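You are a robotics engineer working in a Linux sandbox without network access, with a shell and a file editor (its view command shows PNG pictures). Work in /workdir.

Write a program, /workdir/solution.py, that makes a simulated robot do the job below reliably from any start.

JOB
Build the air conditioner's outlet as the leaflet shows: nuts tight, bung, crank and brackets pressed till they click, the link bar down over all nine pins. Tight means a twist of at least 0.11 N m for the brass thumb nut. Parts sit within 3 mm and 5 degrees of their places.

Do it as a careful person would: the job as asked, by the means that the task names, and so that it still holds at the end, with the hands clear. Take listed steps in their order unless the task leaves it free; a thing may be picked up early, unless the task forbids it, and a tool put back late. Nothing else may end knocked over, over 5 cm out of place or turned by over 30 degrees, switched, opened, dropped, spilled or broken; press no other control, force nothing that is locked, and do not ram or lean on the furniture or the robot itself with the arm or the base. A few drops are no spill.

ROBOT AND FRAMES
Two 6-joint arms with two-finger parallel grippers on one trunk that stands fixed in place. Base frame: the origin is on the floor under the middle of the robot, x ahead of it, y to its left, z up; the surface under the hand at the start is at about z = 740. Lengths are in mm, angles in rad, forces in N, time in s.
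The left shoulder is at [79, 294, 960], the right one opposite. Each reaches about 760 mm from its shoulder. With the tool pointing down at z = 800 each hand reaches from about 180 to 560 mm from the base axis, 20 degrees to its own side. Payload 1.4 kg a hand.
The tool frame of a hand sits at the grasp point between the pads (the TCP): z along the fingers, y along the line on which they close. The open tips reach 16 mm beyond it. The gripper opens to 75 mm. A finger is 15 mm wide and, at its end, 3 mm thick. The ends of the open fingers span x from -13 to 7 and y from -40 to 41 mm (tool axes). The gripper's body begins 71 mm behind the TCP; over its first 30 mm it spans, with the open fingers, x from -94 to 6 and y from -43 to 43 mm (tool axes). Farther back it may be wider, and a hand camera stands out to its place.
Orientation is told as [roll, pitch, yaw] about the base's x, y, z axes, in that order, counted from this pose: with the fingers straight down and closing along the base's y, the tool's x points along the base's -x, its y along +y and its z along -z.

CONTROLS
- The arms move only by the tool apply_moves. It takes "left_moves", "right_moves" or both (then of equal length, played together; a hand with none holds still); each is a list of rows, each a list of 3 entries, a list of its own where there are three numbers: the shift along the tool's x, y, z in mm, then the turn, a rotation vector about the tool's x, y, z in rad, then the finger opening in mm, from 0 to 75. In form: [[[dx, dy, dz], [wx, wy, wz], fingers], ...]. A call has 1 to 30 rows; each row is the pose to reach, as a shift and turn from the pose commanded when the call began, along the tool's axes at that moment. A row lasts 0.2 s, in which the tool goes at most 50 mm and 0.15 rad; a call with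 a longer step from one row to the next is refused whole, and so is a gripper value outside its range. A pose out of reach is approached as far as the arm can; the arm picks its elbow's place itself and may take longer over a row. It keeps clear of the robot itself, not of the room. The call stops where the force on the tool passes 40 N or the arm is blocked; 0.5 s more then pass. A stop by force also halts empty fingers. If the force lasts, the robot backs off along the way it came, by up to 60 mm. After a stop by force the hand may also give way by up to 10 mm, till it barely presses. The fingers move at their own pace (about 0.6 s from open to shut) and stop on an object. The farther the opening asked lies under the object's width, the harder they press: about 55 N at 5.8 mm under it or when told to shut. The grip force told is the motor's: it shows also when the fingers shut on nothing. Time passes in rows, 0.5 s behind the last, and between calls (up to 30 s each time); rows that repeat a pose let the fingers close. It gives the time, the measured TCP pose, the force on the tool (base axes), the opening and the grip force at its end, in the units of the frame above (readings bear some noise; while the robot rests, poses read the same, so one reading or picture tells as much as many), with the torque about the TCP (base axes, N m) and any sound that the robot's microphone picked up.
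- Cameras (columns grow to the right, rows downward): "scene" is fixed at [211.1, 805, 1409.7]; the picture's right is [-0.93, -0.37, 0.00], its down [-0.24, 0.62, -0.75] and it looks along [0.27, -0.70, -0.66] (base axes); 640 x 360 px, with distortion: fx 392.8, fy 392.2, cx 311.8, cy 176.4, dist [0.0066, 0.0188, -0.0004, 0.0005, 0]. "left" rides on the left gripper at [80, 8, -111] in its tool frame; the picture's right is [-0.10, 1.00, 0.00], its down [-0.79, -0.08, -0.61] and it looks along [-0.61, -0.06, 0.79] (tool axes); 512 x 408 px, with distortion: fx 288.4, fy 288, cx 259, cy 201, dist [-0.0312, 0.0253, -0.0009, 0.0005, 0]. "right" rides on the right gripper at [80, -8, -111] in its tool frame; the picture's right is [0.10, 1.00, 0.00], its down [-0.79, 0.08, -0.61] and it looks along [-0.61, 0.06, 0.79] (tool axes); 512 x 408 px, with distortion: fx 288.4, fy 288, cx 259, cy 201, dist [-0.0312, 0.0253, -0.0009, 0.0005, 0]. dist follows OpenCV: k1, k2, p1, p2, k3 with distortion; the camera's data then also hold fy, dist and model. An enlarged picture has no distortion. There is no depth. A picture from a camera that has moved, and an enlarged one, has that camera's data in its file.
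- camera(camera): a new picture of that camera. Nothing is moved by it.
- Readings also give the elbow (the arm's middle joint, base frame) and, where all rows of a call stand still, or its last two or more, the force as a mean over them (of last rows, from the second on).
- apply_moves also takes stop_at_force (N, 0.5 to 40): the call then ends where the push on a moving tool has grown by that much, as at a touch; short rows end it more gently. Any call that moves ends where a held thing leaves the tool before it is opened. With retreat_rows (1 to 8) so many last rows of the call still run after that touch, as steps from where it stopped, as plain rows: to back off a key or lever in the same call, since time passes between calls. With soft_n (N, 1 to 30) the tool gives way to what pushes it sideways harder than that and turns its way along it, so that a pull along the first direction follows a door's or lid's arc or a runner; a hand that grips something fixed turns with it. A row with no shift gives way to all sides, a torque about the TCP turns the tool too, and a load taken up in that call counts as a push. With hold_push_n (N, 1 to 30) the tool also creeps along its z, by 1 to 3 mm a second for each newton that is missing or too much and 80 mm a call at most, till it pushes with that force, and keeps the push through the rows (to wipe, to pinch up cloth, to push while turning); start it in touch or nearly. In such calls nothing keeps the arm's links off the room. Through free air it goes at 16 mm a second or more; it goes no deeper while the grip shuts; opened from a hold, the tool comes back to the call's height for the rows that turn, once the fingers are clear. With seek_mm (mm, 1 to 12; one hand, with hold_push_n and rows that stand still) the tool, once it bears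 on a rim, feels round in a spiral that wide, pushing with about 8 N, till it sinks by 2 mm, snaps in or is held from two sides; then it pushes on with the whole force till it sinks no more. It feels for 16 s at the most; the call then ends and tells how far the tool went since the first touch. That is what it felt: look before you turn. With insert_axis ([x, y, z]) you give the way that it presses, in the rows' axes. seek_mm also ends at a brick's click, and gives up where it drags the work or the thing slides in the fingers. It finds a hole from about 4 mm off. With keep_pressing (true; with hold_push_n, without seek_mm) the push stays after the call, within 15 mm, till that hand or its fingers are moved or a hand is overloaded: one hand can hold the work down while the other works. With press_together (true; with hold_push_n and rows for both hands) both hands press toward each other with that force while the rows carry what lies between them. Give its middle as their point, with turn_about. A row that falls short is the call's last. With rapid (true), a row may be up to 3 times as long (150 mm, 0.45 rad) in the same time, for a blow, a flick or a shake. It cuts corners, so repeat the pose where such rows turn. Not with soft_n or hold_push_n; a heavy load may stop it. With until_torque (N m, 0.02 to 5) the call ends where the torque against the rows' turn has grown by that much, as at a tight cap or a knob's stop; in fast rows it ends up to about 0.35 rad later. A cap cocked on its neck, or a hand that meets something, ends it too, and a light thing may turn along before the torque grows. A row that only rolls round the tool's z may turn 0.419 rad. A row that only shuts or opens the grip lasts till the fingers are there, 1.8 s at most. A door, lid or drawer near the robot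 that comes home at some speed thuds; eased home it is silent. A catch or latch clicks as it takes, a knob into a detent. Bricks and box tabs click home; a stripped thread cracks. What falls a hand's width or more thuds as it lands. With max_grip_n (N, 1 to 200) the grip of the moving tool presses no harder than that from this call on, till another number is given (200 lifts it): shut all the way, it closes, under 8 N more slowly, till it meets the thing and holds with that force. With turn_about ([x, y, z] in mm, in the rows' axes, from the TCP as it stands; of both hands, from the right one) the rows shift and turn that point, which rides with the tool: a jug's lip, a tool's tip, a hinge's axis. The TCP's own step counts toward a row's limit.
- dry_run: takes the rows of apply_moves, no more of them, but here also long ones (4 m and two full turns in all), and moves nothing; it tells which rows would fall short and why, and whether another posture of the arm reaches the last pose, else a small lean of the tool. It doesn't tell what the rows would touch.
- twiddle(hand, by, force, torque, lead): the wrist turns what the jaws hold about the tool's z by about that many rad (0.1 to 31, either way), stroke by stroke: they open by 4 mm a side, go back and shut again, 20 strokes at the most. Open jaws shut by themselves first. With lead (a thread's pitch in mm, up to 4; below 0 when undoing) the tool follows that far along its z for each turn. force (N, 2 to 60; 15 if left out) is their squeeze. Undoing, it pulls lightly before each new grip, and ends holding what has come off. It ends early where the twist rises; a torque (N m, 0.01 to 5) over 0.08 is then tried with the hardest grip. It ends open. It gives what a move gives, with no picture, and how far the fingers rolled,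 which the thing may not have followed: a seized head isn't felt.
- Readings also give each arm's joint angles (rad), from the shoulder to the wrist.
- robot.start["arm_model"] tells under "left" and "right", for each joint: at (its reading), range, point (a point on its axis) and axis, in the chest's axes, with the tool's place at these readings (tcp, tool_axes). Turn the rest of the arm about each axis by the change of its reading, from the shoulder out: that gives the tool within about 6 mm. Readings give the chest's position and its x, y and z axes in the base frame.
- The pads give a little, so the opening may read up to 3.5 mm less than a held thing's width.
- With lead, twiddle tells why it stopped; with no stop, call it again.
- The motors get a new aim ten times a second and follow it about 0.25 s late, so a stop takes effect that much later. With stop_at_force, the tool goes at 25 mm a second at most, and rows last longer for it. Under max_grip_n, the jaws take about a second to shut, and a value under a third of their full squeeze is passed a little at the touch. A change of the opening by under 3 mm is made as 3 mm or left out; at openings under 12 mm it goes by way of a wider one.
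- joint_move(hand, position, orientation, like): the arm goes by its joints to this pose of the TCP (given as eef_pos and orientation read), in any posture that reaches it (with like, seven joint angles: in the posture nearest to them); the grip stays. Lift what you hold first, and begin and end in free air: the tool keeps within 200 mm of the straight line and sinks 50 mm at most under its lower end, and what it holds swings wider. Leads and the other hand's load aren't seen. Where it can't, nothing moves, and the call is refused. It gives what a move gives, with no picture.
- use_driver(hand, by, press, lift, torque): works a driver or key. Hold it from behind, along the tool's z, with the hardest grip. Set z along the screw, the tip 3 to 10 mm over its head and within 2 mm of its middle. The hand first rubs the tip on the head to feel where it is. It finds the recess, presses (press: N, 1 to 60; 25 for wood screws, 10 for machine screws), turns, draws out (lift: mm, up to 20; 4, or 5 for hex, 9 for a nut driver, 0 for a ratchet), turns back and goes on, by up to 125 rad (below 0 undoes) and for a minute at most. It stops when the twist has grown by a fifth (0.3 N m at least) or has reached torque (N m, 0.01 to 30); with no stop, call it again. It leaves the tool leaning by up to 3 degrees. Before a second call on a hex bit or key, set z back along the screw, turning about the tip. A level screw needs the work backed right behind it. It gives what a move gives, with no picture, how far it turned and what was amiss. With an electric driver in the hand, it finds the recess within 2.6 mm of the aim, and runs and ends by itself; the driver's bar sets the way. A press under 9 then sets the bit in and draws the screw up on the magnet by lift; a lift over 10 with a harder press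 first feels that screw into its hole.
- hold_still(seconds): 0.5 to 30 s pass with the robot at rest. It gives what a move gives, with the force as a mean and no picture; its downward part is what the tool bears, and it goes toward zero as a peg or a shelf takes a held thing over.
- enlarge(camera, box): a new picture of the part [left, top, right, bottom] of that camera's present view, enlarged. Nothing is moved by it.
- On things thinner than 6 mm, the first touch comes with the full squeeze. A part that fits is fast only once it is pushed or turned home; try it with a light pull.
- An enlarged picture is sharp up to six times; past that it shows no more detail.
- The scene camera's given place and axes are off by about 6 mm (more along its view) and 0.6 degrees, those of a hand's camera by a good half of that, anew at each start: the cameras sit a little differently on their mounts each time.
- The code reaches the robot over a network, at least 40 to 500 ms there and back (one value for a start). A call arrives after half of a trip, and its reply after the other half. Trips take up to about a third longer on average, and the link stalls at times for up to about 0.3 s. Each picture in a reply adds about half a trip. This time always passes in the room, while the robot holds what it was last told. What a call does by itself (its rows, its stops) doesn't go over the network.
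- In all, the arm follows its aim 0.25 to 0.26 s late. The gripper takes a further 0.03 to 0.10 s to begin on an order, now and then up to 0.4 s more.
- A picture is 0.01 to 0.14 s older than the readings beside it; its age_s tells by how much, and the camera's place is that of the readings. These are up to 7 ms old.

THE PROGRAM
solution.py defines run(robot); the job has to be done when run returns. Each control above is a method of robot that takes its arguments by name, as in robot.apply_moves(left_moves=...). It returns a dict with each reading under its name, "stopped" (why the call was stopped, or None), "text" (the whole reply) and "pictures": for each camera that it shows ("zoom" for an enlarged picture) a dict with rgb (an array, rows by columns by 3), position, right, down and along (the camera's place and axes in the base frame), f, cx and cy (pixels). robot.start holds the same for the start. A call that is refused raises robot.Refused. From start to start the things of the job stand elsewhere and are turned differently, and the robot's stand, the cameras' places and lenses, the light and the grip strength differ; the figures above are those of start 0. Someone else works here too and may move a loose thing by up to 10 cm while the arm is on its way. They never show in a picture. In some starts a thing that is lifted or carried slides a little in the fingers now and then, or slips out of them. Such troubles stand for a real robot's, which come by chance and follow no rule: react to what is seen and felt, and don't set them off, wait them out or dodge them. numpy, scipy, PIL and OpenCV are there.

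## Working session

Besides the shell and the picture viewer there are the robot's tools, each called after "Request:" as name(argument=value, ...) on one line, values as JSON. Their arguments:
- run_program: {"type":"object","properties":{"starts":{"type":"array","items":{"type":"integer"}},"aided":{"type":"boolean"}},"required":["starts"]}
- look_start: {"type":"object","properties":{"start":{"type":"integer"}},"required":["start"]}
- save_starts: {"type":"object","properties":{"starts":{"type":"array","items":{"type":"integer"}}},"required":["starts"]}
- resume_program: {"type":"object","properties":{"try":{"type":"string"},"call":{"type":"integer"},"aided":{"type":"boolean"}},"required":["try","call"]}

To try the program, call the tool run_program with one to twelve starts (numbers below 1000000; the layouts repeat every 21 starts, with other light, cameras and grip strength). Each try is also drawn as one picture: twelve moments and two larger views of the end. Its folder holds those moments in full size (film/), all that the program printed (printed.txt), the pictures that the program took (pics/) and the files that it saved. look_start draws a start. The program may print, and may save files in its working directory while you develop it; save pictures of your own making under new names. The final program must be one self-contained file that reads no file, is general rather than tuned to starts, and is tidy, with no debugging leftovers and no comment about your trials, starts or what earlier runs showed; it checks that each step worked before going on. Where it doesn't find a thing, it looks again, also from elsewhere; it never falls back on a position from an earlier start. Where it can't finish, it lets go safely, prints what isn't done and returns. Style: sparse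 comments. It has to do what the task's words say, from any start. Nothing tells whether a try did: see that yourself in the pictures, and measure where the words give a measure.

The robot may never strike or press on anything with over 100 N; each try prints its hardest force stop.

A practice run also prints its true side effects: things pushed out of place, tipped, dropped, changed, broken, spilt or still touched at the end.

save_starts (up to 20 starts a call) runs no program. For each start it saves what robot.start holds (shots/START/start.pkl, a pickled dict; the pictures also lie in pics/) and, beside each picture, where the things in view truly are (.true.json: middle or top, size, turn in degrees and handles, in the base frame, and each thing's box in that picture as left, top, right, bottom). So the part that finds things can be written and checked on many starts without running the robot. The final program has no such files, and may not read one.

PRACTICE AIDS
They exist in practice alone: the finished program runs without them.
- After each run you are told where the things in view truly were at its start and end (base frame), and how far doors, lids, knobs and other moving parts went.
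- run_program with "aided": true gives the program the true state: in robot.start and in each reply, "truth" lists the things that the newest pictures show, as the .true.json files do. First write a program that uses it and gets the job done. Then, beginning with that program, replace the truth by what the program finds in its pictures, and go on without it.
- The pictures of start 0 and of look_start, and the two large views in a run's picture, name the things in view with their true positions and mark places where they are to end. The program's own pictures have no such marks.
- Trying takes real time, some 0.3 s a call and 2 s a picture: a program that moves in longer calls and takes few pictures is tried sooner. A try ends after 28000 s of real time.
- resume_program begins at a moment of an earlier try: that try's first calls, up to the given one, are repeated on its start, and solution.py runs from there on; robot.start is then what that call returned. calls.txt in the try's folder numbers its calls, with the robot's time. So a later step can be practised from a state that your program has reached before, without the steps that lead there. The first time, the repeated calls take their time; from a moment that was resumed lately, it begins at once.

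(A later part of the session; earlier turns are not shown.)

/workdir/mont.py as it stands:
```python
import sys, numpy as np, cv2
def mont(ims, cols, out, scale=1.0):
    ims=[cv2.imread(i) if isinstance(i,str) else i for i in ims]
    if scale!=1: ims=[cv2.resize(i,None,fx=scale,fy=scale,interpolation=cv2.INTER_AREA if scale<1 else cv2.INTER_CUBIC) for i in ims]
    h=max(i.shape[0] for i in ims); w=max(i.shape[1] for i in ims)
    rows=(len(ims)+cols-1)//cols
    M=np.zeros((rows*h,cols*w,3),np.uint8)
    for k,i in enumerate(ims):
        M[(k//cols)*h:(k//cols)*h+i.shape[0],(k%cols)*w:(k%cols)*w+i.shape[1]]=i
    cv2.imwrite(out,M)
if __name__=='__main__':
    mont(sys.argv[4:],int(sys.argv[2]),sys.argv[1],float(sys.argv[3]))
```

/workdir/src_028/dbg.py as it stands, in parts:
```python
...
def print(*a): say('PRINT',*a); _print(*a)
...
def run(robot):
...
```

View /workdir/v/a.jpg

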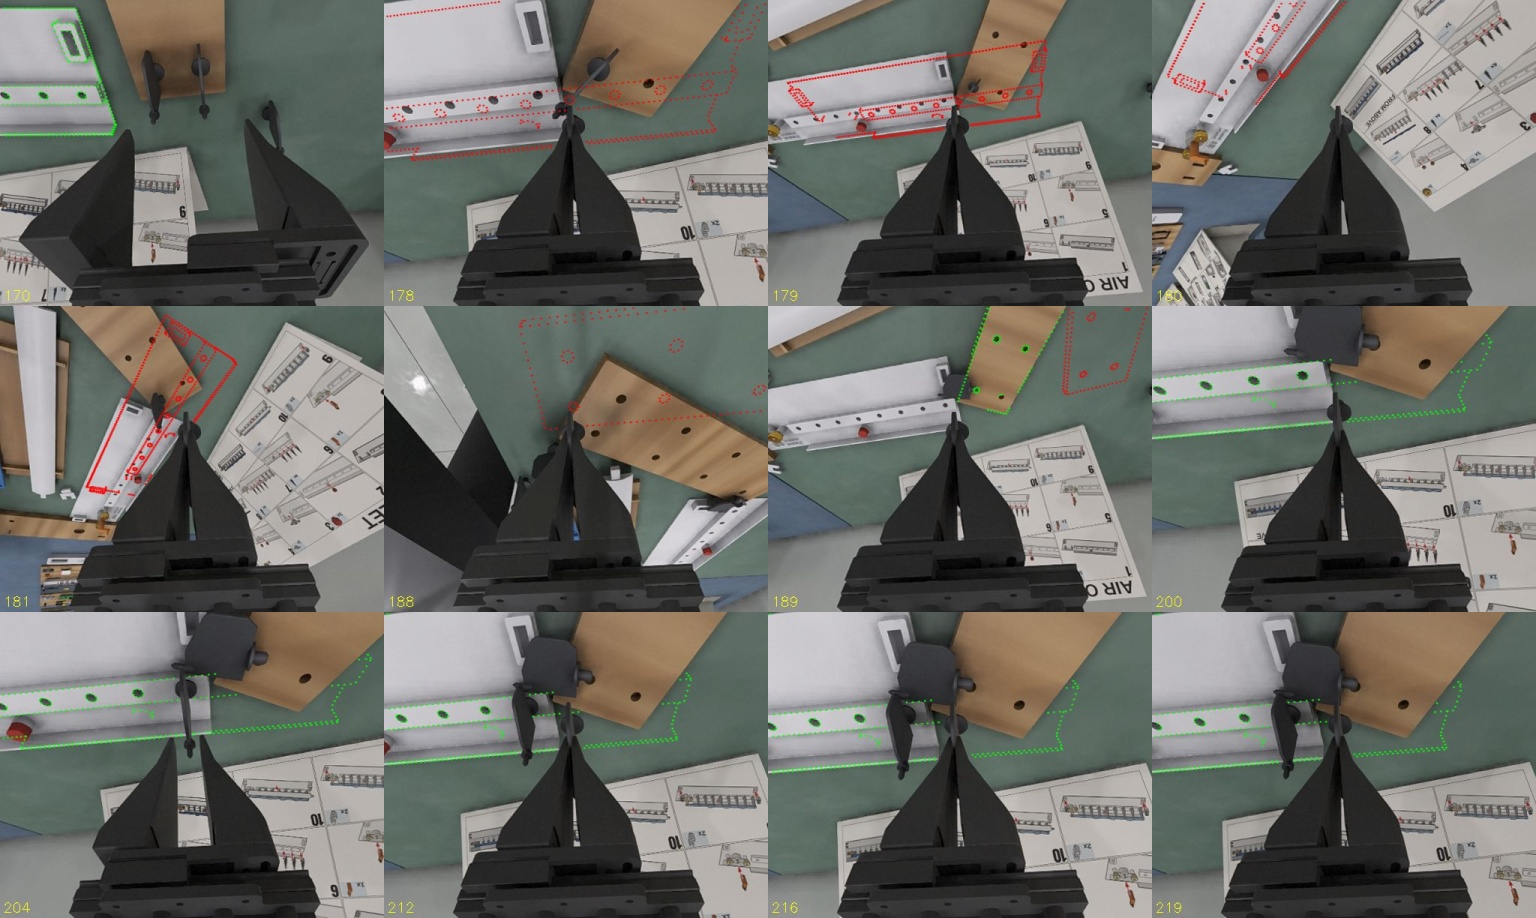

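```bash
cd /workdir; cat src/scene.py
```

```text
# ---------------------------------------------------------------- finding things

GRID_X, GRID_Y, CELL = np.arange(60, 1000, 4.0), np.arange(-720, 800, 4.0), 4.0
Blob = collections.namedtuple('Blob', 'p mm patch middle known')


def colours(view, white):
    hue, sat, val = cv2.split(cv2.cvtColor((view.img / white).astype(np.float32), cv2.COLOR_RGB2HSV))
    hue = (hue + 30) % 360 - 30
    out = np.zeros(hue.shape, np.uint8)
    out[(sat < 0.1) | (sat < 0.25) & (hue > 15) & (hue < 105)] = PALE
    out[(hue >= 105) & (hue < 180) & (sat >= 0.1) & (sat < 0.4)] = MAT
    out[val < 0.3] = DARK
    # Mat and wood keep their tint in the shade.
    red, green, blue = cv2.split(cv2.GaussianBlur((view.img / white).astype(np.float32), (0, 0), 1.0))
    out[(val < 0.3) & (green - (red + blue) / 2 > 0.112 * (green + 0.02))] = MAT
    out[(hue > 17) & (hue < 40) & (sat > 0.3) & (val > 0.2) | (val < 0.3) & (red - blue > 0.35 * (red + 0.02))] = WOOD
    for colour, lo, hi, least in ((BRASS, 34, 62, 0.6), (ORANGE, 15, 28, 0.65), (ORANGE, 15, 26, 0.55), (RED, -15, 15, 0.5),
                                  (BLUE, 200, 230, 0.45)):
        out[(hue >= lo) & (hue < hi) & (sat > least) & (val > 0.06)] = colour
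    # Brass that mirrors wood is as red as wood in the shade.
    _, patch = cv2.connectedComponents(((out == BRASS) | (hue >= 27) & (hue < 34) & (sat > 0.75) & (val > 0.06)).astype(np.uint8))
    share = np.bincount(patch.ravel(), (out == BRASS).ravel()) / np.maximum(np.bincount(patch.ravel()), 1)
    out[share[patch] > 0.2] = BRASS
    return out


def plan_view(views, masks, z):
    """For each cell of the plane at height z, the share of the pictures whose mask covers it."""
    pts = np.stack(np.meshgrid(GRID_X, GRID_Y, [z], indexing='ij'), -1)[:, :, 0]
    share, weight = np.zeros((2,) + pts.shape[:2], np.float32)
    for view, mask in zip(views, masks):
        local = apply(inv(view.T), pts)
        uv = view.pixels(local)
        w = view.free(uv) * (local[..., 2] > 30) * (100 / np.linalg.norm(local, axis=2)) ** 3
        share += w * sample(mask.astype(np.float32), uv)
        weight += w
    return share / (weight + 1e-5)


def oblongs(share, length, width):
    """Places and headings at which an oblong of that size stands out, the plainest first."""
    n = int(math.hypot(length, width) / 2 / CELL) + 7
    x, y = np.meshgrid(*[np.arange(-n, n + 1) * CELL] * 2, indexing='ij')
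    yaws = np.arange(0, math.pi, min(5 * DEG, width / length))
    worth = []
    for a in yaws:
        out = np.maximum(np.abs(x * math.cos(a) + y * math.sin(a)) - length / 2,
                         np.abs(y * math.cos(a) - x * math.sin(a)) - width / 2)
        inside, ring = out < 0, (out > 4) & (out < 22)
        worth.append(cv2.filter2D(share, -1, inside / inside.sum() - ring / ring.sum(), borderType=cv2.BORDER_CONSTANT))
    which, worth = np.argmax(worth, 0), np.max(worth, 0)
    peaks = np.argwhere((worth == cv2.dilate(worth, disc(12))) & (worth > 0.25))
    peaks = sorted(map(tuple, peaks), key=lambda p: -worth[p])
    return [shift(GRID_X[i], GRID_Y[j]) @ rot_z(yaws[which[i, j]]) for i, j in peaks]


def level_pivot(kind, T):
    return pose(kind.middle, T[:3, :3].T)


class Scene:
    """What lies where, as far as the pictures have shown it."""

    def __init__(self, belief):
        self.belief, self.things, self.white, self.base = belief, [], {}, None
        self.bare, self.strange = np.zeros((2, len(GRID_X), len(GRID_Y)), bool)
        self.outline = oblong(GRID_X[0], GRID_X[-1], GRID_Y[0], GRID_Y[-1])
        self.mistaken = []

    def all(self, kind):
        return [t for t in self.things if t.kind is kind]

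    def loose(self, kind):
        return [t for t in self.all(kind) if t.seat is None and not t.held]

    def missing(self, kind):
        return len(self.all(kind)) < kind.count

    def forget(self, thing):
        self.belief.forget(thing)
        if thing in self.things:
            self.things.remove(thing)

    def standing(self, but=None):
        for thing in self.things:
            if thing.seat is not None and thing is not but:
                thing.T = self.base.T @ thing.seat
        return [t for t in self.things if not t.held and t is not but]

    def paint(self, view):
        if view.colours is None:
            white = self.white.get(view.hand)
            view.colours = colours(view, np.percentile(view.img[~view.blocked], 93, axis=0) if white is None else white)
        return view.colours

    def screens(self, view, thing, T):
        """The other things that may hide some of this one."""
        found = [(BEAM, np.eye(4))] * bool(min(view.T[0, 3], T[0, 3]) < 200)
        tool = view.T @ inv(self.belief.mount(view.hand))
        ray = apply(T, thing.kind.middle) - view.T[:3, 3]
        for other in self.standing(thing) + [t for t in [view.load] if t and t.held and t is not thing]:
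            To = tool @ other.T if other.held else other.T
            d = apply(To, other.kind.middle) - view.T[:3, 3]
            beside = np.linalg.norm(d - ray * np.clip(d @ ray / (ray @ ray), 0, 1))
            if beside < other.kind.radius + thing.kind.radius and other.kind is not LEAFLET:
                found.append((other.kind.shape, To))
        return found

    def weigh(self, view, thing):
        view.T = self.belief.camera(view)
        self.paint(view)
        found = self.belief.match(view, thing, () if thing.held else self.screens(view, thing, thing.T))
        found.shown = found.amount > 8
        found.worth = found.score if found.shown and found.surprise < 60 else -1.0
        return found

    def see(self, view, thing, least=0.55, slip=None):
        """Refines the thing's pose on this picture, if it shows there about as expected or has slipped that far."""
        found = self.weigh(view, thing)
        if slip and found.worth < (0.7 if thing.held else 0.85):
            origin = np.zeros(3) if thing.held else None
            with self.belief.trial():
                self.belief.loosen(thing, slip, origin)
                wider = self.weigh(view, thing)
            # The farther a held part is to have moved, the more of its edges must speak for that.
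            gain = (1.12 + 0.03 * wider.surprise + 0.01 * np.linalg.norm(wider.update[2][3:]) / DEG) * thing.held
            if wider.worth > max(found.worth + 0.1, least, 0.6) and wider.worth * wider.amount > gain * found.worth * found.amount:
                self.belief.loosen(thing, slip, origin)
                found = wider
        found.good = found.worth >= least
        if found.good:
            self.belief.accept(view, found)
        return found

    def find_large(self, kind, views, least=0.4, fallen=None):
        """Finds such a thing where it belongs, or where it has fallen onto something of that height."""
        thing = (self.all(kind) + [Thing(kind)])[0]
        masks = []
        for view in views:
            view.T = self.belief.camera(view)
            mask = (self.paint(view) == kind.colour) & self.telling(view, kind.colour)
            for other in self.standing(thing):
                if other.kind.colour == kind.colour and (other.kind is not LEAFLET or kind is not BASE):
                    mask &= ~silhouette(other.kind.shape.solids, view, other.T, 3)
            masks.append(mask)
        aloft = kind in (BAR, LOUVRE)
        rest = TABLE + (15 * aloft if fallen is None else fallen)
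        length, width = (420, 130) if kind is LEAFLET else (kind.high - kind.low)[:2]
        share = plan_view(views, masks, rest + (0 if kind is LEAFLET else min(kind.high[2], 15) / 2))
        if kind is LEAFLET:
            share = cv2.morphologyEx(share, cv2.MORPH_CLOSE, disc(4))
        places = oblongs(share, length, width)
        if kind in BOARDS and thing.T is not None:
            places = [T for T in places if np.linalg.norm((T - thing.T)[:2, 3]) < 140]
        laid = [t.T for t in self.all(BAR) + self.all(LOUVRE)]
        if kind is RACK and laid:
            between = shift(*np.mean(laid, 0)[:2, 3]) @ rot_z(heading(laid[0]))
            places = [T for T in places if gap(T, between)[0] < 110][:2] + [between]
        spread = (25, 25, 2, 2, 2, 4) if kind is LEAFLET else (14, 4, 5, 1.5, 1, 2) if aloft else (20, 20, 1.5, 0.5, 0.5, 4)
        spread, best = (spread if fallen is None else (14, 6, 7, 10, 4, 3)), None
        for place in places[:3] + [T @ shift(*aside) for T in places[:kind.colour == WOOD] for aside in circle(12, 4)]:
            for flip in range(360 // kind.turn % 2 + 1):
                T = raised(place, rest) @ rot_z(flip * math.pi) @ shift(y=-width / 2 * (kind is LEAFLET))
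                if thing.T is not None and kind.turn == 360 and T[:3, 0] @ thing.T[:3, 0] < 0 and not aloft:
                    continue
                shown = sorted(views, key=lambda v: -silhouette(kind.shape.solids, v, T)[~v.blocked].sum())[:2]
                candidate, agree, amount = Thing(kind), 0.0, 0.0
                with self.belief.trial():
                    self.belief.put(candidate, T, spread, T)
                    for view in shown:
                        found = self.belief.match(view, candidate, self.screens(view, thing, T))
                        agree, amount = agree + found.score * found.amount, amount + found.amount
                        if found.score > 0.5:
                            self.belief.accept(view, found)
                if agree / (amount + 10) > least:
                    least, best = agree / (amount + 10), candidate.T
            if least > 0.8:
                break
        if best is None:
            return None
        if aloft or kind is LEAFLET:
            self.belief.put(thing, best, (6, 4, 4, 1.5, 1, 1.5), best)
        else:
            self.belief.put(thing, shift(*best[:2, 3], TABLE) @ rot_z(heading(best)), (10, 10, 0.2, 0.05, 0.05, 2))
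        if thing not in self.things:
            self.things.append(thing)
        thing.worth = least
        return thing

    def beneath(self, p):
        """The things that parts can rest on, each with how far p lies within its outline."""
        boards = [t for t in self.things if t.kind in BOARDS]
        return [(t, (t.kind.high - np.abs(apply(inv(t.T), p)))[:2].min()) for t in boards]

    def floors(self, p):
        """The heights that a part near p may rest at, each with the height of the surface around it."""
        found, covered = [], False
        for thing, inside in self.beneath(p):
            x, y, _ = apply(inv(thing.T), p)
            top = TABLE + BOARDS[thing.kind]
            covered |= inside > 15
            if inside > -15:
                found.append((top, top))
                found += [(TABLE + z, top) for hx, hy, r, z in HOLLOWS.get(thing.kind, ())
                          if math.hypot(x - hx, y - hy) < r + 14]
        return found + [(TABLE, TABLE)] * (not covered)

    def borne(self, p, surface):
        """Whether a surface of that height lies open under p."""
        boards = self.beneath(p)
        if surface == TABLE:
            return all(inside < 0 for _, inside in boards)
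        return any(inside > -4 for _, inside in boards)

    def inside(self, p):
        return cv2.pointPolygonTest(np.float32(self.outline), (float(p[0]), float(p[1])), True)

    def table(self):
        cells = np.zeros(self.bare.shape, np.uint8)
        cv2.fillConvexPoly(cells, np.int32((self.outline - (GRID_X[0], GRID_Y[0])) / CELL)[:, ::-1], 1)
        return cv2.erode(cells, disc(1)) > 0

    def telling(self, view, colour):
        """The pixels at which a part of that colour would stand out."""
        mask = ~view.blocked
        if colour in (PALE, DARK):
            p = view.on_plane(np.stack(np.meshgrid(np.arange(view.w), np.arange(view.h)), -1), TABLE)
            if colour == PALE:
                mask &= sample(np.pad(self.table(), 1).astype(np.uint8), (p[..., 1::-1] - (GRID_Y[0], GRID_X[0])) / CELL + 1) > 0
            mask &= ~silhouette(BEAM.solids, view, np.eye(4), view.f[0] / 30)
        return mask

    def blobs(self, view, colour, but=None):
        """Patches of that colour, of a part's size, that no known thing accounts for."""
        paint, known = self.paint(view), self.telling(view, colour)
        for other in self.standing(but):
            if other.kind.colour == colour:
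                known &= ~silhouette(other.kind.shape.solids, view, other.T, view.f[0] / (25 if other.kind is LEAFLET else 110))
        mask = ((paint == colour) & known).astype(np.uint8)
        if colour == PALE:
            mask = cv2.morphologyEx(mask, cv2.MORPH_OPEN, disc(1 + view.f[0] / 700))
        found, masks = [], [(cv2.morphologyEx(mask, cv2.MORPH_CLOSE, disc(view.f[0] / 280)), 1.2)]
        for mask, thin in masks:
            n, index, stats, middles = cv2.connectedComponentsWithStats(mask)
            for i in np.flatnonzero(stats[1:, 4] > 20) + 1:
                p = view.on_plane(middles[i], TABLE + (35 if colour == DARK else 10))
                mm = apply(inv(view.T), p)[2] / view.f[0]
                area, length = stats[i, 4] * mm * mm, stats[i, 2:4].max() * mm
                if not 0 < mm * view.f[0] < 650 or self.inside(p) < -20 or not 70 < area < 6000:
                    continue
                if length > 85 and thin < 3:
                    # A part's patch may hang together with the line of some edge.
                    masks.append((cv2.morphologyEx(np.uint8(index == i), cv2.MORPH_OPEN, disc(max(thin / mm, 1))), thin + 1))
                if area < 3500 and length < 100 and shoulder_distance(nearest_hand(p), p) < 800:
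                    away = cv2.distanceTransform((index != i).astype(np.uint8), cv2.DIST_L2, 3)
                    ground = [MAT] + [t.kind.colour for t, inside in self.beneath(p) if inside > -40 and t.kind.colour != colour]
                    around = (away > 3) & (away < 4 + 8 / mm) & known
                    if around.any() and np.isin(paint[around], ground).mean() > (0.15 if colour == DARK else 0.3):
                        found.append(Blob(p, mm, index == i, middles[i], known))
        return found

    def identify(self, view, kind, blob, thing=None, leaning=False):
        """The pose of such a part that best explains the patch."""
        cut, uv = view.window(blob.middle, 1.5 * kind.radius / blob.mm, 56)
        target = sample(blob.patch.astype(np.float32), uv) > 0.5
        known = view.free(uv, 0) & (sample(blob.known.astype(np.float32), uv) > 0.5)
        well = silhouette([[apply(t.T, t.kind.shape.well)] for t in self.all(PARTS_BLOCK)], cut, np.eye(4))

        def centre(mask):
            return np.argwhere(mask).mean(0)[::-1] if mask.any() else vec(28, 28)

        def overlap(T, surface):
            mask = silhouette(kind.shape.solids, cut, T, floor=surface)
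            if well.any():
                mask |= silhouette(kind.shape.solids, cut, T) & well
            mask &= known
            return (mask & target).sum() / max((mask | target).sum(), 1), centre(mask)

        def guess(rest, yaw, floor, surface):
            z = floor + apply(rest, kind.middle)[2]
            T = shift(*view.on_plane(blob.middle, z)[:2], floor) @ rot_z(yaw * DEG) @ rest
            T = pose(cut.on_plane(aim, z) - cut.on_plane(overlap(T, surface)[1], z)) @ T
            bonus = 0.1 * min(blob.mm + 0.2, 1) * (rest[2, 2] > 0.99 and kind not in (CRANK, BRACKET))
            bonus -= 0.12 * (not leaning and not self.borne(apply(T, kind.middle), surface))
            return overlap(T, surface)[0] + bonus, bonus, T, (rest, yaw, floor, surface)

        aim = centre(target)
        guesses = [guess(rest, yaw, *floor) for rest in kind.rests + kind.leanings * leaning
                   for floor in self.floors(view.on_plane(blob.middle, TABLE + 8 + apply(rest, kind.middle)[2]))
                   for yaw in range(0, (kind.turn or 1) if abs(rest[2, 2]) > 0.99 else 360, 20)]
        guesses.sort(key=lambda g: -g[0])
        best, tried = None, []
        outside, inside = (cv2.distanceTransform(m.astype(np.uint8), cv2.DIST_L2, 3) for m in (~blob.patch, blob.patch | ~blob.known))
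        away = np.where(blob.known, np.where(blob.patch, 0.5 - inside, outside - 0.5), np.nan).astype(np.float32)
        screens = self.screens(view, thing or Thing(kind), guesses[0][2])
        for share, bonus, T, (rest, yaw, floor, surface) in guesses:
            if share < max(0.4, guesses[0][0] - 0.2) or len(tried) == 8:
                break
            if any(np.abs(T[:3, 1:] - other[:3, 1:]).max(0) @ (1, 1, 0.15) < 0.55 for other in tried):
                continue
            tried.append(T)
            spins = kind.turn or abs(T[2, 2]) < 0.9
            T = max((guess(rest, yaw + d * bool(spins), floor, surface) for d in (0, -7, 7)), key=lambda g: g[0])[2]
            spread = (6, 6, 7, 15, 15, 12) if leaning else (4, 4, 1.5, 1.5, 1.5, 12 if spins else 0.1)
            how = kind.shape, [view], T, spread, level_pivot(kind, T)
            near = fit(*how, np.maximum(kind.radius * vec(0.3, 0.2, 0.14, 0.1, 0.07) / blob.mm, 3), True,
                       screens=screens, away=away, floor=surface - 0.5).T
            near = max(T, near, key=lambda T: overlap(T, surface)[0])
            reaches = [r for r in (14, 9, 6, 4) if r < 2.5 / blob.mm] + [3, 2, 2]
            found = fit(*how, reaches, dark=kind.dark, screens=screens, start=near)
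            found.worth = overlap(found.T, surface)[0] + 0.6 * found.score + bonus
            if kind is MOTOR:
                shaft = silhouette(kind.shape.solids[-1:], view, found.T, 1)
                found.worth += 0.15 if (view.colours[shaft] == BRASS).sum() > 0.06 * shaft.sum() else -0.15
            found.rest, found.floor = rest, floor
            if best is None or found.worth > best.worth:
                best = found
        return best

    def taken(self, kind, T, but=None):
        """Whether a like part is known to be there."""
        p = apply(T, kind.middle)
        for other in [t for t in self.standing(but) if t.kind in SMALL and t.kind.colour == kind.colour]:
            sure = other.seat is not None or other in self.belief.things
            if np.linalg.norm((other.middle() - p)[:2 + sure]) < (0.4 if sure else 0.8) * kind.radius + 8 * (not sure):
                return True
        return False

    def find_small(self, views, leaning=False):
        """Adds the parts that are still missing."""
        for view in views:
            view.T = self.belief.camera(view)
        for colour in sorted({k.colour for k in SMALL if self.missing(k)}):
            patches = [(view, blob) for view in views for blob in self.blobs(view, colour)]
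            finds = []
            for view, blob in sorted(patches, key=lambda vb: vb[1].mm):
                if any(f.worth > 1.3 and (silhouette(k.shape.solids, view, f.T) & blob.patch).sum() > 0.3 * blob.patch.sum()
                       for k, f in finds):
                    continue
                for kind in (k for k in SMALL if k.colour == colour and self.missing(k)):
                    found = self.identify(view, kind, blob, leaning=leaning)
                    if found and found.score > 0.5 and self.inside(found.T[:3, 3]) > -8:
                        found.worth -= 0.002 * max(gap(found.T, self.base.T)[0] - 520, 0)
                        finds += [(kind, found)] * bool(found.worth > 0.9)
            for kind, found in sorted(finds, key=lambda kf: -kf[1].worth):
                thing = Thing(kind, found.T)
                mistaken = [p for k, p in self.mistaken if k is kind and np.linalg.norm(thing.middle() - p) < 0.8 * kind.radius + 8]
                if self.missing(kind) and not self.taken(kind, found.T) and found.worth > min(0.9 + 0.2 * len(mistaken), 1.3):
                    thing.worth = found.worth
                    self.things.append(thing)

    def gone(self, view, thing):
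        """Whether the picture shows the thing's place without it."""
        mask = silhouette(thing.kind.shape.solids, view, thing.T)
        whole, (u, v) = mask.sum(), view.project(thing.middle())
        if not (0 < u < view.w and 0 < v < view.h and whole > 40):
            return False
        mask &= ~view.blocked
        for shape, T in self.screens(view, thing, thing.T):
            if T[2, 3] + shape.corners[:, 2].max() > TABLE + 26:
                mask &= ~silhouette(shape.solids[1:] if shape is BASE.shape else shape.solids, view, T)
        near = silhouette(thing.kind.shape.solids, view, thing.T, view.f[0] / 30 * (thing.kind in SMALL))
        return mask.sum() > 0.7 * whole and (near & (self.paint(view) == thing.kind.colour)).sum() < 0.2 * whole

    def review(self, view):
        """Brings the scene up to date with one wide picture."""
        for board in [t for t in self.things if t.kind in (BASE, VANE_BLOCK, PARTS_BLOCK)]:
            if (silhouette(board.kind.shape.solids[:1], view, board.T) & ~view.blocked).sum() > 6000:
                self.see(view, board, 0.7)
        for thing in [t for kind in SMALL for t in self.loose(kind) if self.gone(view, t)]:
            self.forget(thing)
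        self.find_small([view])

    def examine(self, view, thing):
        """Finds out anew, from a close picture, how a small part lies; its worth tells how plain that is."""
        kind = thing.kind
        blobs = [b for b in self.blobs(view, kind.colour, thing) if np.linalg.norm((b.p - thing.middle())[:2]) < kind.radius + 25]
        finds = []
        for leaning in (False, True):
            if all(f.worth < 1.35 for f in finds):
                for found in [f for f in (self.identify(view, kind, b, thing, leaning) for b in blobs) if f]:
                    found.worth -= 0.06 * leaning
                    finds += [found] * bool(found.worth > 0.95 and not self.taken(kind, found.T, thing))
        spin = 4 if kind.turn or abs(thing.T[2, 2]) < 0.9 else 0.1
        ways, least, worth = [(thing.T, (6, 6, 1.5, 2, 2, 1.5 * spin), 0.0)], 0.62 if kind is MOTOR else 0.72, 0.0
        if finds:
            found = max(finds, key=lambda f: f.worth - 0.01 * gap(f.T, thing.T)[0])
            turn = found.T @ inv(found.rest)
            flat = shift(*turn[:2, 3], found.floor) @ rot_z(heading(turn)) @ found.rest
            stands = found.rest[2, 2] > 0.99
            spin, least, worth = 0.1 if stands and not kind.turn else 4, 0.55, found.worth
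            ways = [(found.T, (4, 4, 5, 8, 8, spin), 0.0)]
            if any(found.rest is rest for rest in kind.rests):
                ways.append((flat, (4, 4, 0.4, 0.4, 0.4, spin) if stands else (4, 4, 0.7, 1.5, 1.5, spin), 0.07))
        if kind is MOTOR:
            ways += [(T @ rot_z(math.pi), *rest) for T, *rest in ways]
        scores = []
        for T, spread, bonus in ways:
            with self.belief.trial():
                self.belief.put(thing, T, spread)
                scores.append(self.see(view, thing, 0).score + bonus)
        T, spread, at_rest = ways[np.argmax(scores)]
        self.belief.put(thing, T, spread)
        thing.worth = worth if at_rest else min(worth, 1.0)
        return self.see(view, thing, least).good

    def study(self, views):
        """Makes what it can of a set of pictures."""
        for view in views:
            if self.base is None:
                self.base = self.find_large(BASE, [view], 0.75)
                if self.base:
                    self.see(view, self.base)
        if self.base is None:
            return
        plates = {v: silhouette(BASE.shape.solids[:1], v, self.base.T) for v in views}
        for view in sorted(views, key=lambda v: -plates[v].sum()):
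            view.T = self.belief.camera(view)
            plate = silhouette(BASE.shape.solids[:1], view, self.base.T) & ~view.blocked
            if plate.sum() > 2500 and self.see(view, self.base, 0.8).good and view.hand not in self.white:
                plate = silhouette(BASE.shape.solids[:1], view, self.base.T) & ~view.blocked
                self.white[view.hand] = np.percentile(view.img[plate], 70, axis=0)
            view.colours = None
        self.bare |= plan_view(views, [self.paint(v) == MAT for v in views], TABLE) > 0.6
        cells = np.argwhere(cv2.morphologyEx(self.bare.astype(np.uint8), cv2.MORPH_OPEN, disc(3)))
        if len(cells):
            self.outline = cv2.boxPoints(cv2.minAreaRect(np.float32(cells * CELL + (GRID_X[0], GRID_Y[0]))))
        for kind in (LOUVRE, BAR, RACK, VANE_BLOCK, PARTS_BLOCK, LEAFLET):
            if not self.all(kind) and self.find_large(kind, views):
                for view in views:
                    self.see(view, self.all(kind)[0], 0.7)
        covered = plan_view(views, [~np.isin(self.paint(v), (MAT, DARK, 0)) for v in views], TABLE + 8) > 0.8
        self.find_small(views)
        covered = covered.astype(np.uint8)
        for thing in self.standing():
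            cells = (apply(thing.T, thing.kind.shape.corners)[:, :2] - (GRID_X[0], GRID_Y[0])) / CELL
            hull = cv2.convexHull(np.int32(cells[:, ::-1]))
            cv2.fillConvexPoly(covered, hull, 0)
            cv2.polylines(covered, [hull], True, 0, 12)
        self.strange |= (cv2.morphologyEx(covered, cv2.MORPH_OPEN, disc(4)) > 0) & self.table()
```

```bash
cd /workdir; R=runs/028_start68; ls $R/pics | sed -n 170,182p | tr '\n' ' '; ls $R/pics | grep -c . ; ls $R/pics | grep -E "^(50[4-9]|51|52[0-6]).*png" | tr '\n' ' '; python mont.py v/a.jpg 4 0.75 $(ls $R/pics/* | grep -E "/(504|509|51[0-9]|52[0-6]).*(png|jpg)"); sed -n 500,515p $R/out.txt | cut -c1-200
```

```text
1112_zoom.png 1114_zoom.json 1114_zoom.png 1116_zoom.json 1116_zoom.png 1118_zoom.json 1118_zoom.png 1121_left.json 1121_left.png 1123_zoom.json 1123_zoom.png 1125_zoom.json 1125_zoom.png 1808
504_zoom.png 508_zoom.png 511_zoom.png 514_zoom.png 520_right.png 521_zoom.png 523_zoom.png 525_zoom.png 1100 c505 FIT vane [-65.  13.   5.] cpu95
1114 c507       trim [ 0.5  0.1 -0.6] 0.2
1118 c508       trim [-0.5 -1.1  0.9] 0.4
1118 c509     v170 see base 0.99/142 s20 [ 0.5  4.8 -1.9  0.2  0.   0.7] 
1118 c510     v171 see vane 0.78/116 s1 [-0.1 -0.   1.4  0.3  0.  -0. ] 
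1118 c510   examine vane True [513.3 367.  745.1] y-89 t0 w1.06
1125 c511       trim [-1.  -0.4 -1. ] 0.6
1125 c513     v173 see vane 0.89/114 s1 [ 0.3  0.7 -0.   0.1  0.2  0.1] 
1125 c513  carry vane left w2.5 cost3.1 from [498.9 366.8 791.5] y-179 t10 to [502.9 122.4 791.1] y174 t10 base
1130 c514       trim [-0.2  0.3  0.8] 0.1
1130 c515     v174 see vane 0.78/101 s0 [-0.2  0.4  0.1  0.4 -0.  -0. ] 
1133 c516       trim [ 0.3 -0.1  0.5] 0.2
1133 c517     v175 see vane 0.77/96 s1 [-0.1  0.3  0.   0.4 -0.1  0.1] 
1137 c519     v176 see vane 0.81/107 s1 [-0.2 -0.   0.1  0.2 -0.4 -0.2] 
1142 c523     v177 held vane 0.84/36 s0 [ 0.3  0.1 -0.7 -0.  -0.6 -0.1] 
1142 c523  picked inhand [ 0.1  0.   0.1 -0.  -0.4  0.1]
```

View /workdir/v/a.jpg

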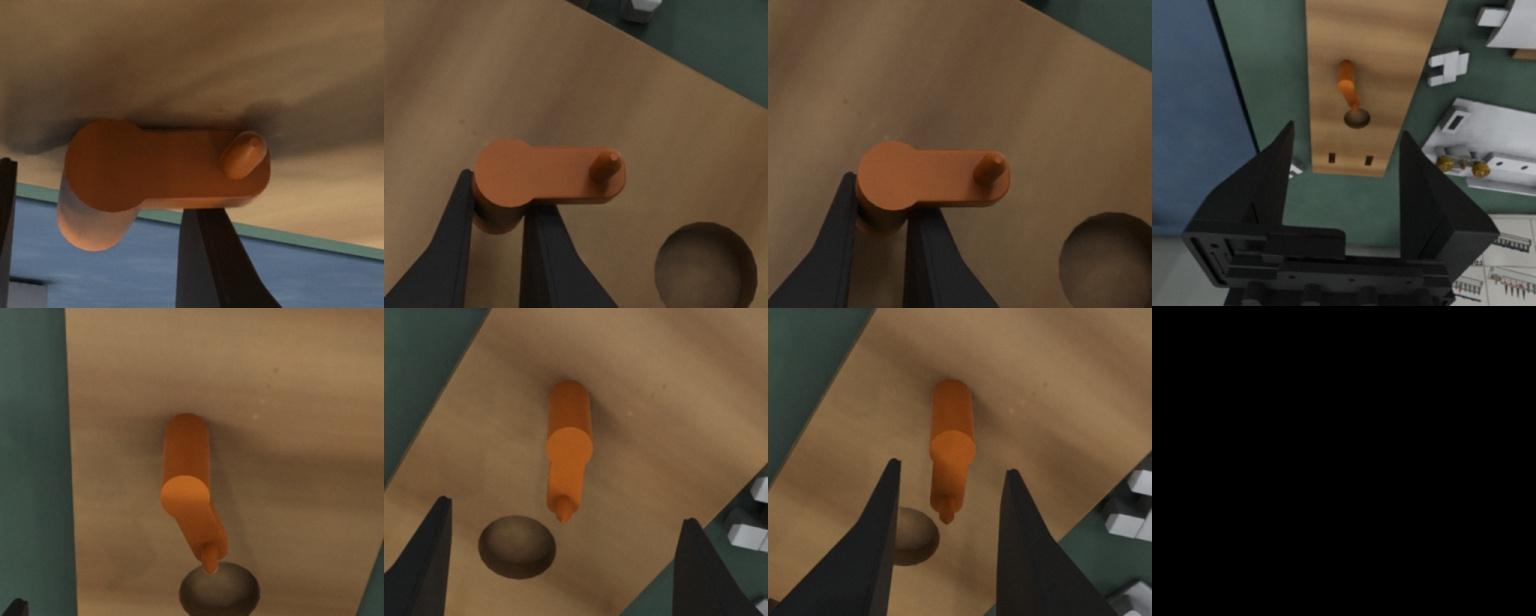

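```bash
cd /workdir; R=runs/028_start68; python - <<'E'
import glob,os
fs=sorted(glob.glob('/workdir/runs/028_start68/pics/*.png'),key=lambda f:int(os.path.basename(f).split('_')[0]))
print([os.path.basename(f) for f in fs[170:184]])
import subprocess
subprocess.run(['python','mont.py','v/a.jpg','4','0.75']+fs[172:182])
E
sed -n '/^1[01][0-9][0-9] .*thing/p' $R/out.txt; grep "thing" $R/out.txt | head -24 | cut -c1-100
```

```text
['555_right.png', '556_zoom.png', '560_left.png', '561_zoom.png', '563_left.png', '564_zoom.png', '566_zoom.png', '568_zoom.png', '570_zoom.png', '574_zoom.png', '577_left.png', '581_left.png', '583_left.png', '585_left.png']
  98 c51   thing base [497.   60.4 739.8] y-96 t0 w0.95
  98 c51   thing louvre [321.8  34.5 761.1] y92 t1 w0.88
  98 c51   thing link bar [248.9  31.  759.7] y-88 t0 w0.75
  98 c51   thing rack [294.4  33.3 740. ] y92 t0 w0.82
  98 c51   thing vane block [395.7 343.1 740.1] y-0 t0 w0.78
  98 c51   thing parts block [ 396.6 -245.7  740.1] y0 t0 w0.92
  98 c51   thing leaflet [651.4 125.1 746.3] y-85 t1 w0.91
  98 c51   thing vane [301.3 463.7 740. ] y-43 t0 w1.55
  98 c51   thing vane [219.  461.9 740. ] y-19 t1 w1.45
  98 c51   thing vane [249.2 263.9 740.1] y-78 t0 w1.42
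  98 c51   thing vane [580.1 447.6 740. ] y-80 t1 w1.32
  98 c51   thing vane [432.  468.6 739.9] y145 t1 w1.31
  98 c51   thing vane [509.7 358.7 754.7] y-89 t0 w1.31
  98 c51   thing vane [187.6 268.2 739.9] y-66 t0 w1.25
  98 c51   thing vane [ 178.  -257.5  739.9] y27 t0 w1.20
  98 c51   thing bracket [ 535.3 -347.8  745.8] y134 t90 w1.52
  98 c51   thing motor [ 292.5 -327.8  740.4] y-149 t1 w1.41
  98 c51   thing bracket [ 369.9 -151.3  745.9] y-154 t90 w1.33
  98 c51   thing nut [ 431.4 -311.7  739.9] y0 t0 w1.43
  98 c51   thing nut [ 585.1 -259.2  739.9] y0 t0 w1.35
  98 c51   thing crank [ 369.3 -284.2  761.6] y28 t90 w1.36
  98 c51   thing bung [202.  -91.8 739.9] y-0 t0 w1.56
```

View /workdir/v/a.jpg

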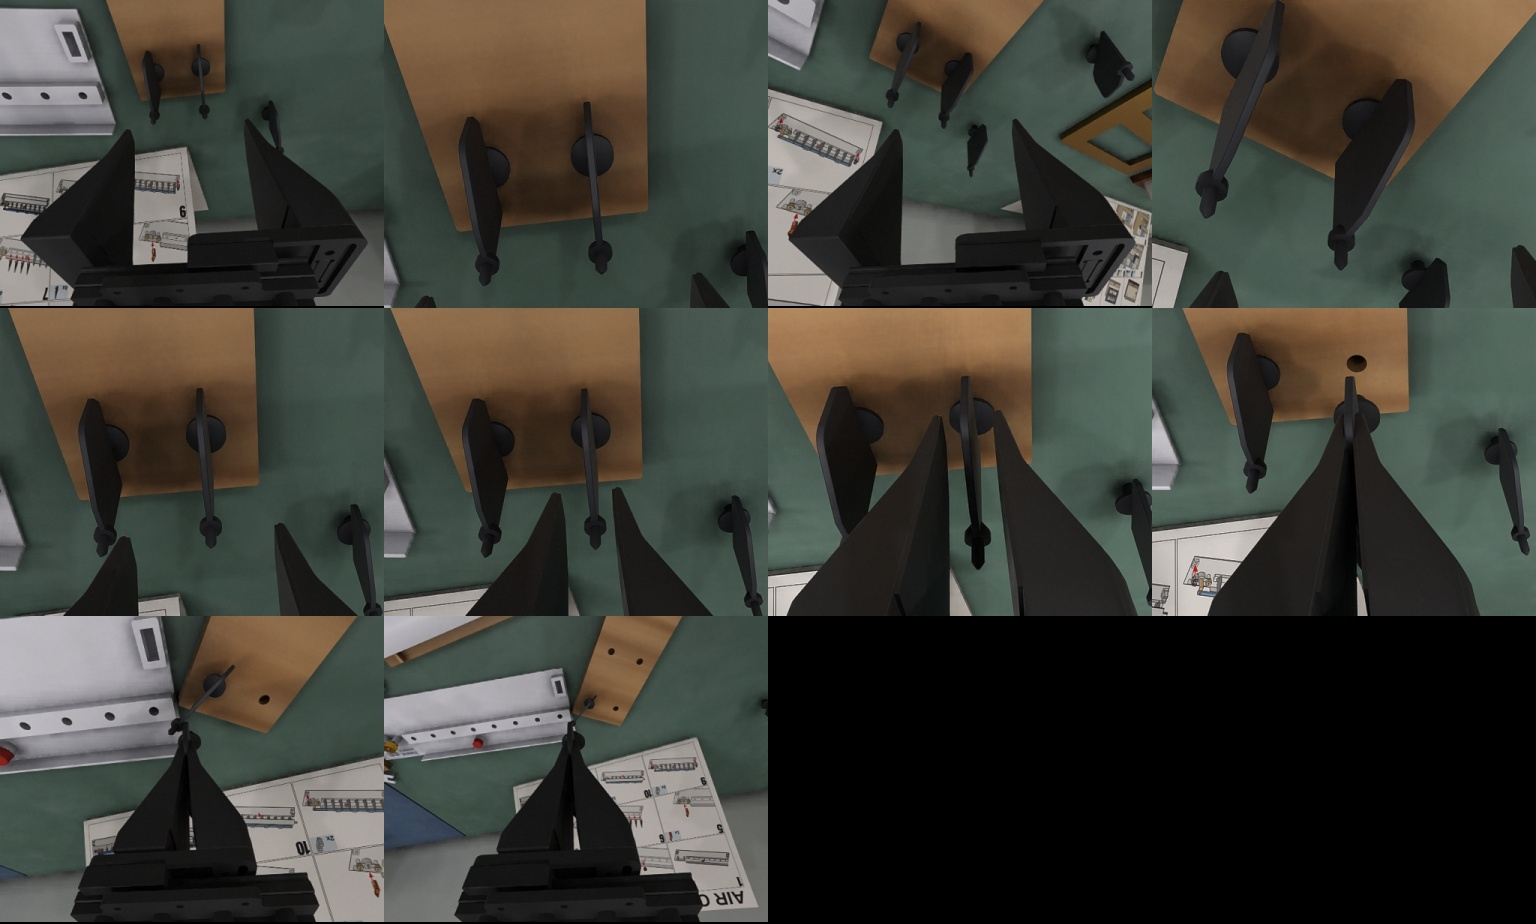

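```bash
cd /workdir; sed -n 270,352p src/plan.py
```

```text
        ends = np.array([arm.pose(), goal])
        up, down = ([within(joints(hand, arm.aim(raised(T, rise)))) for rise in np.linspace(0, need, math.ceil(need / 25) + 1)]
                    for T, need in zip(ends, np.clip(-room(ends), 0, 150)))
        best = None
        for back, out in ((0, 0), (0.1, 0), (0, 0.25), (0.2, 0), (0.1, 0.45), (0.35, 0), (0.3, 0.45), (0.5, 0)):
            across = within(np.linspace(up[-1], down[-1], 24) - vec(0, back, out, -out / 2, 0, 0))
            read = np.array([forward(hand, q) for q in across])
            true = read @ np.array([self.belief.error(hand, q) for q in across])
            worst = min(room(true).min() + 8, self.body.room(read, widest, least=2).min())
            if slack(across).min() > -0.01 and (best is None or worst > best[0]):
                best = worst, list(across[[0, -1]]) * bool(back + out)
                if worst > 0:
                    break
        return up[1:] + (best[1] if best else []) + down[::-1]

    def vantages(self, hand, p, wide):
        """Tool poses from which the camera has a free view of p, each from another side, the best first."""
        relief, eye = self.relief(), self.belief.mount(hand)[:3, 3]
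        rows = [(aimed(p, yaw, pitch) @ pose(-vec(*spot)), cost + abs(pitch - 15) / 40)
                for spot, cost in (((15, 0, 70), 1.5 * wide), ((20, 0, 130), 0.7), ((60, 0, 200), 1.8 - wide))
                for yaw in range(-180, 180, 20) for pitch in range(-20, 61, 10)]
        Ts, cost = map(np.array, zip(*rows))
        q = self.postures(hand, Ts)
        cost += 0.25 * np.abs(q[:, 5]) + 8 * np.maximum(0.2 - slack(q), 0)
        ok = slack(q) > 0.08
        ok[ok] = relief.room(Ts[ok], 75, 3) > 0
        ok[ok] = self.allowed(hand, Ts[ok], 85)
        rays = Ts[:, :3, :3] @ eye + Ts[:, :3, 3] - p
        cost += 2 * (relief.over(p + rays[:, None] * np.linspace(0.2, 1, 25)[:, None], 3) < -22)
        chosen = []
        for i in np.flatnonzero(ok)[np.argsort(cost[ok])]:
            chosen += [i] * all(unit(rays[i]) @ unit(rays[j]) < 0.92 for j in chosen)
        return list(Ts[chosen[:4]])

    def pull(self, thing, moves):
        """The hand, the pose of its shut fingertips behind an edge of the thing, and the first of the moves that they can make with it."""
        relief, without, middle = self.relief(), self.relief(thing), thing.middle()
        tips = CLOUD[(CLOUD[:, 2] > 10) & (CLOUD_GRADE == 0)]
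        turns = [aimed((0, 0, 0), yaw, pitch, roll) for yaw in range(-180, 180, 15)
                 for pitch in (-30, -15, 0, 15, 30, 40, 48, 55) for roll in (0, -25, 25, -40, 40, -52, 52)]
        turns = np.array([pose(-min(apply(R, tips), key=lambda p: p[2])) @ R for R in turns if tilt(R) < 62 * DEG])
        nothing = np.zeros(len(turns))
        for move in moves[:12]:
            way, options = unit(move), []
            for aside in (0, -4, 4, -8, 8, -12, 12):
                line = middle + np.cross(UP, way) * aside + way * np.arange(-45, 20)[:, None]
                top = relief.height[relief.cells(line)]
                ours = top > without.height[relief.cells(line)] + 2
                for i in np.flatnonzero(ours[3:] & (top[3:] > top[2:-1] + 2)) + 3:
                    for back, depth in ((3, 1), (5, 2.5), (7, 3), (5, 6), (11, 5)):
                        Ts = shift(*(line[i] - way * back)[:2], top[i] - depth) @ turns
                        for hand in SIDE:
                            cost = self.price(relief, hand, Ts, nothing, nothing - SPARES[3]) + abs(aside) / 4 + 6 / depth
                            options += [(cost[k], hand, Ts[k], move + way * back) for k in np.argsort(cost)[:6] if cost[k] < np.inf]
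            for _, hand, T, stroke in sorted(options, key=lambda o: o[0]):
                Ts = np.array([pose(stroke * share) @ T for share in (0.25, 0.5, 0.75, 1)])
                if self.reach(hand, Ts).min() > 0.03 and without.room(Ts, 0).min() > 0:
                    return hand, T, stroke

    def grippable(self, thing, T):
        return self.prices(self.relief(thing), thing.kind, upright(thing.kind, T))[0].min() < np.inf

    def shifts(self, thing):
        """Moves over free ground that start a part on its way to where it is easier to grip, the best first."""
        relief, kind, options = self.relief(thing), thing.kind, []
        pts = apply(thing.T, kind.shape.points[::3])
        pts = pts[pts[:, 2] > pts[:, 2].min() + 3.5]
        steps = level(np.vstack([circle(far, 12) for far in (25, 50, 80)]), 0)
        ways, seen = [[]], set()
        for _ in range(3):
            ways, starts = [], ways * (not options)
            for way, step in [(way, step) for way in starts for step in steps]:
                move = sum(way, step)
                p, cell = thing.middle() + move, tuple(np.round(move / 30))
                swept = np.vstack([pts + move - step * share for share in (0, 0.2, 0.4, 0.6)])
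                if way and cell in seen or relief.over(swept, 0) <= 0 or self.scene.inside(p) < 35:
                    continue
                seen.add(cell)
                ways.append(way + [step])
                cost = self.prices(relief, kind, pose(move) @ upright(kind, thing.T))[0]
                far = shoulder_distance(nearest_hand(p), p)
                if cost.min() < np.inf or 580 < far < shoulder_distance(nearest_hand(p), p - move) - 15:
```

```bash
cd /workdir; R=runs/028_start65; grep -n "FIT\|PRINT\|carry\|haul\|pull\|forget" $R/out.txt | sed 's/  */ /g' | cut -c1-150 | sed -n 1,75p
```

```text
54: 100 c51 haul 140 ('right', '[ 651.2 -196.6 764.3] y-179 t30', np.float64(18.0))
73: 168 c66 forget rack [489. 16.2 740. ] y81 t0
74: 168 c66 forget link bar [443.6 23.9 759. ] y-99 t2
75: 168 c66 forget louvre [515.3 11.6 760. ] y81 t1
121: 253 c107 FIT bung [-20. 42. 5.6] cpu128
127: 271 c111 carry bung right w17.0 cost9.2 from [ 364.6 -405.3 766.3] y-120 t40 to [597.8 17.2 771.5] y179 t40 base
264: 481 c229 PRINT again: the bung does not go in
269: 487 c233 carry bung right w17.0 cost10.0 from [ 364.2 -403.6 766.3] y-120 t40 to [598.9 17.5 771.4] y-166 t40 base
315: 554 c270 FITTED bung base [561.4 -0.9 739.6] y-91 t0
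316: 554 c270 FIT motor [158. 13. 3.9] cpu160
321: 563 c274 carry motor right w28.1 cost3.1 from [ 368.8 -333.9 763.2] y88 t10 to [ 573.1 -162.2 766.5] y99 t10 base
352: 604 c297 FITTED motor base [570. -3.5 739.7] y-90 t0
353: 604 c297 FIT nut [132. 13. 23.3] cpu166
359: 612 c301 carry nut right w19.8 cost3.4 from [ 427.1 -239.5 758.2] y-90 t10 to [ 579. -134.1 780.9] y-45 t10 base
512:1079 c492 FITTED nut base [562.5 1.4 739.6] y-91 t0
513:1079 c492 FIT nut [184. 13. 23.3] cpu182
517:1085 c496 carry nut right w19.8 cost5.4 from [ 702.3 -381.6 760.1] y-180 t40 to [ 569.1 -176.5 782.7] y119 t40 base
630:1456 c641 FITTED nut base [571.6 5.2 739.6] y-90 t0
631:1456 c641 FIT crank [158. 13. 25.6] cpu190
639:1464 c646 forget crank [ 458.4 -434.5 746.5] y30 t90
640:1464 c646 forget crank [ 458.4 -434.5 746.5] y30 t90
641:1464 c646 PRINT again: the crank is not where it seemed to be
644:1468 c648 forget crank [ 430.1 -425.3 746.3] y-155 t90
645:1468 c648 forget crank [ 430.1 -425.3 746.3] y-155 t90
646:1468 c648 PRINT again: the crank is not where it seemed to be
651:1471 c651 carry crank right w28.1 cost13.0 from [ 447.4 -394.1 758.9] y124 t45 to [ 532. -305. 794.8] y90 t45 table
673:1516 c674 carry crank right w13.0 cost3.6 from [ 522.1 -289.1 792.1] y180 t20 to [ 583. -153. 802.] y180 t20 base
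711:1564 c706 FITTED crank base [562.9 3.5 739.6] y-91 t0
712:1564 c706 FIT vane [-65. 13. 5.] cpu200
723:1590 c714 carry vane left w2.5 cost4.1 from [579.3 261.4 794.5] y-180 t30 to [569. 69.2 793.9] y179 t30 base
758:1633 c740 FITTED vane base [560.7 4.7 739.5] y-91 t0
759:1633 c740 FIT vane [-105. 13. 5.] cpu213
768:1649 c747 carry vane left w2.5 cost3.7 from [490.5 305.3 791.1] y-180 t20 to [560. 109.6 790.5] y179 t20 base
803:1690 c772 FITTED vane base [561.5 5.3 739.5] y-91 t0
804:1690 c772 FIT vane [-145. 13. 5.] cpu223
808:1700 c776 carry vane left w2.5 cost3.6 from [583.5 386.4 786. ] y177 t20 to [560.9 150.3 790.5] y179 t20 base
847:1751 c805 FITTED vane base [561.7 5.8 739.5] y-91 t0
848:1751 c805 FIT vane [-185. 13. 5.] cpu234
853:1759 c809 carry vane left w2.5 cost4.0 from [521.8 421.8 790. ] y92 t20 to [571.5 190.3 794.5] y179 t20 base
899:1828 c844 FITTED vane base [562.2 5.3 739.5] y-91 t0
900:1828 c844 FIT vane [95. 13. 5.] cpu243
909:1855 c853 carry vane left w46.2 cost20.9 from [352. 162. 763.9] y-162 t25 to [465.5 306.2 778.2] y78 t25 table
917:1921 c869 PRINT again: the fingers did not close on the vane
921:1926 c872 forget vane [339.5 151.9 742.1] y48 t75
922:1926 c872 forget vane [339.5 151.9 742.1] y48 t75
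923:1926 c872 PRINT again: the vane is not where it seemed to be
934:1942 c879 carry vane left w4.4 cost17.7 from [731.6 384.9 811.9] y-180 t60 to [584.7 -81.5 816.3] y119 t60 base
966:1991 c904 FITTED vane base [560.5 4.1 739.4] y-91 t0
967:1991 c904 FIT vane [55. 13. 5.] cpu300
973:2003 c909 forget vane [326.5 63.4 740.6] y-180 t5
974:2003 c909 forget vane [326.5 63.4 740.6] y-180 t5
975:2003 c909 PRINT again: the vane is not where it seemed to be
988:2033 c920 forget vane [319.3 57.8 738.9] y169 t10
989:2033 c920 forget vane [319.3 57.8 738.9] y169 t10
990:2033 c920 PRINT again: the vane is not where it seemed to be
1003:2062 c932 carry vane left w46.2 cost11.8 from [581.3 450.8 772.4] y-145 t30 to [581.4 304.2 777.7] y-150 t30 vane block
1036:2114 c960 carry vane left w2.5 cost5.6 from [576. 321.8 789.8] y121 t40 to [554.7 -50.3 788.9] y179 t40 base
1067:2164 c988 FITTED vane base [559.2 2.5 739.4] y-91 t0
1068:2164 c988 FIT vane [15. 13. 5.] cpu330
1082:2194 c1001 carry vane left w2.5 cost8.9 from [381.5 415.8 794.5] y-105 t0 to [425.2 307.7 799.8] y90 t0 vane block
1111:2253 c1027 carry vane left w2.5 cost5.2 from [425.7 302.9 797.9] y-90 t40 to [569.5 -10.7 796.9] y179 t40 base
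1142:2297 c1051 FITTED vane base [559.4 2.7 739.4] y-91 t0
1143:2297 c1051 FIT vane [-25. 13. 5.] cpu352
1195:2406 c1101 PRINT again: no vane is to be seen
1248:2523 c1151 PRINT again: no vane is to be seen
1301:2642 c1201 PRINT again: no vane is to be seen
1354:2758 c1251 PRINT again: no vane is to be seen
1407:2876 c1301 PRINT again: no vane is to be seen
1460:2993 c1351 PRINT again: no vane is to be seen
1513:3110 c1401 PRINT again: no vane is to be seen
1566:3228 c1451 PRINT again: no vane is to be seen
1619:3346 c1501 PRINT again: no vane is to be seen
1620:3346 c1501 PRINT stopped: the vane could not be fitted
1621:3346 c1501 PRINT not done: vane
1622:3346 c1501 PRINT not done: link bar
```

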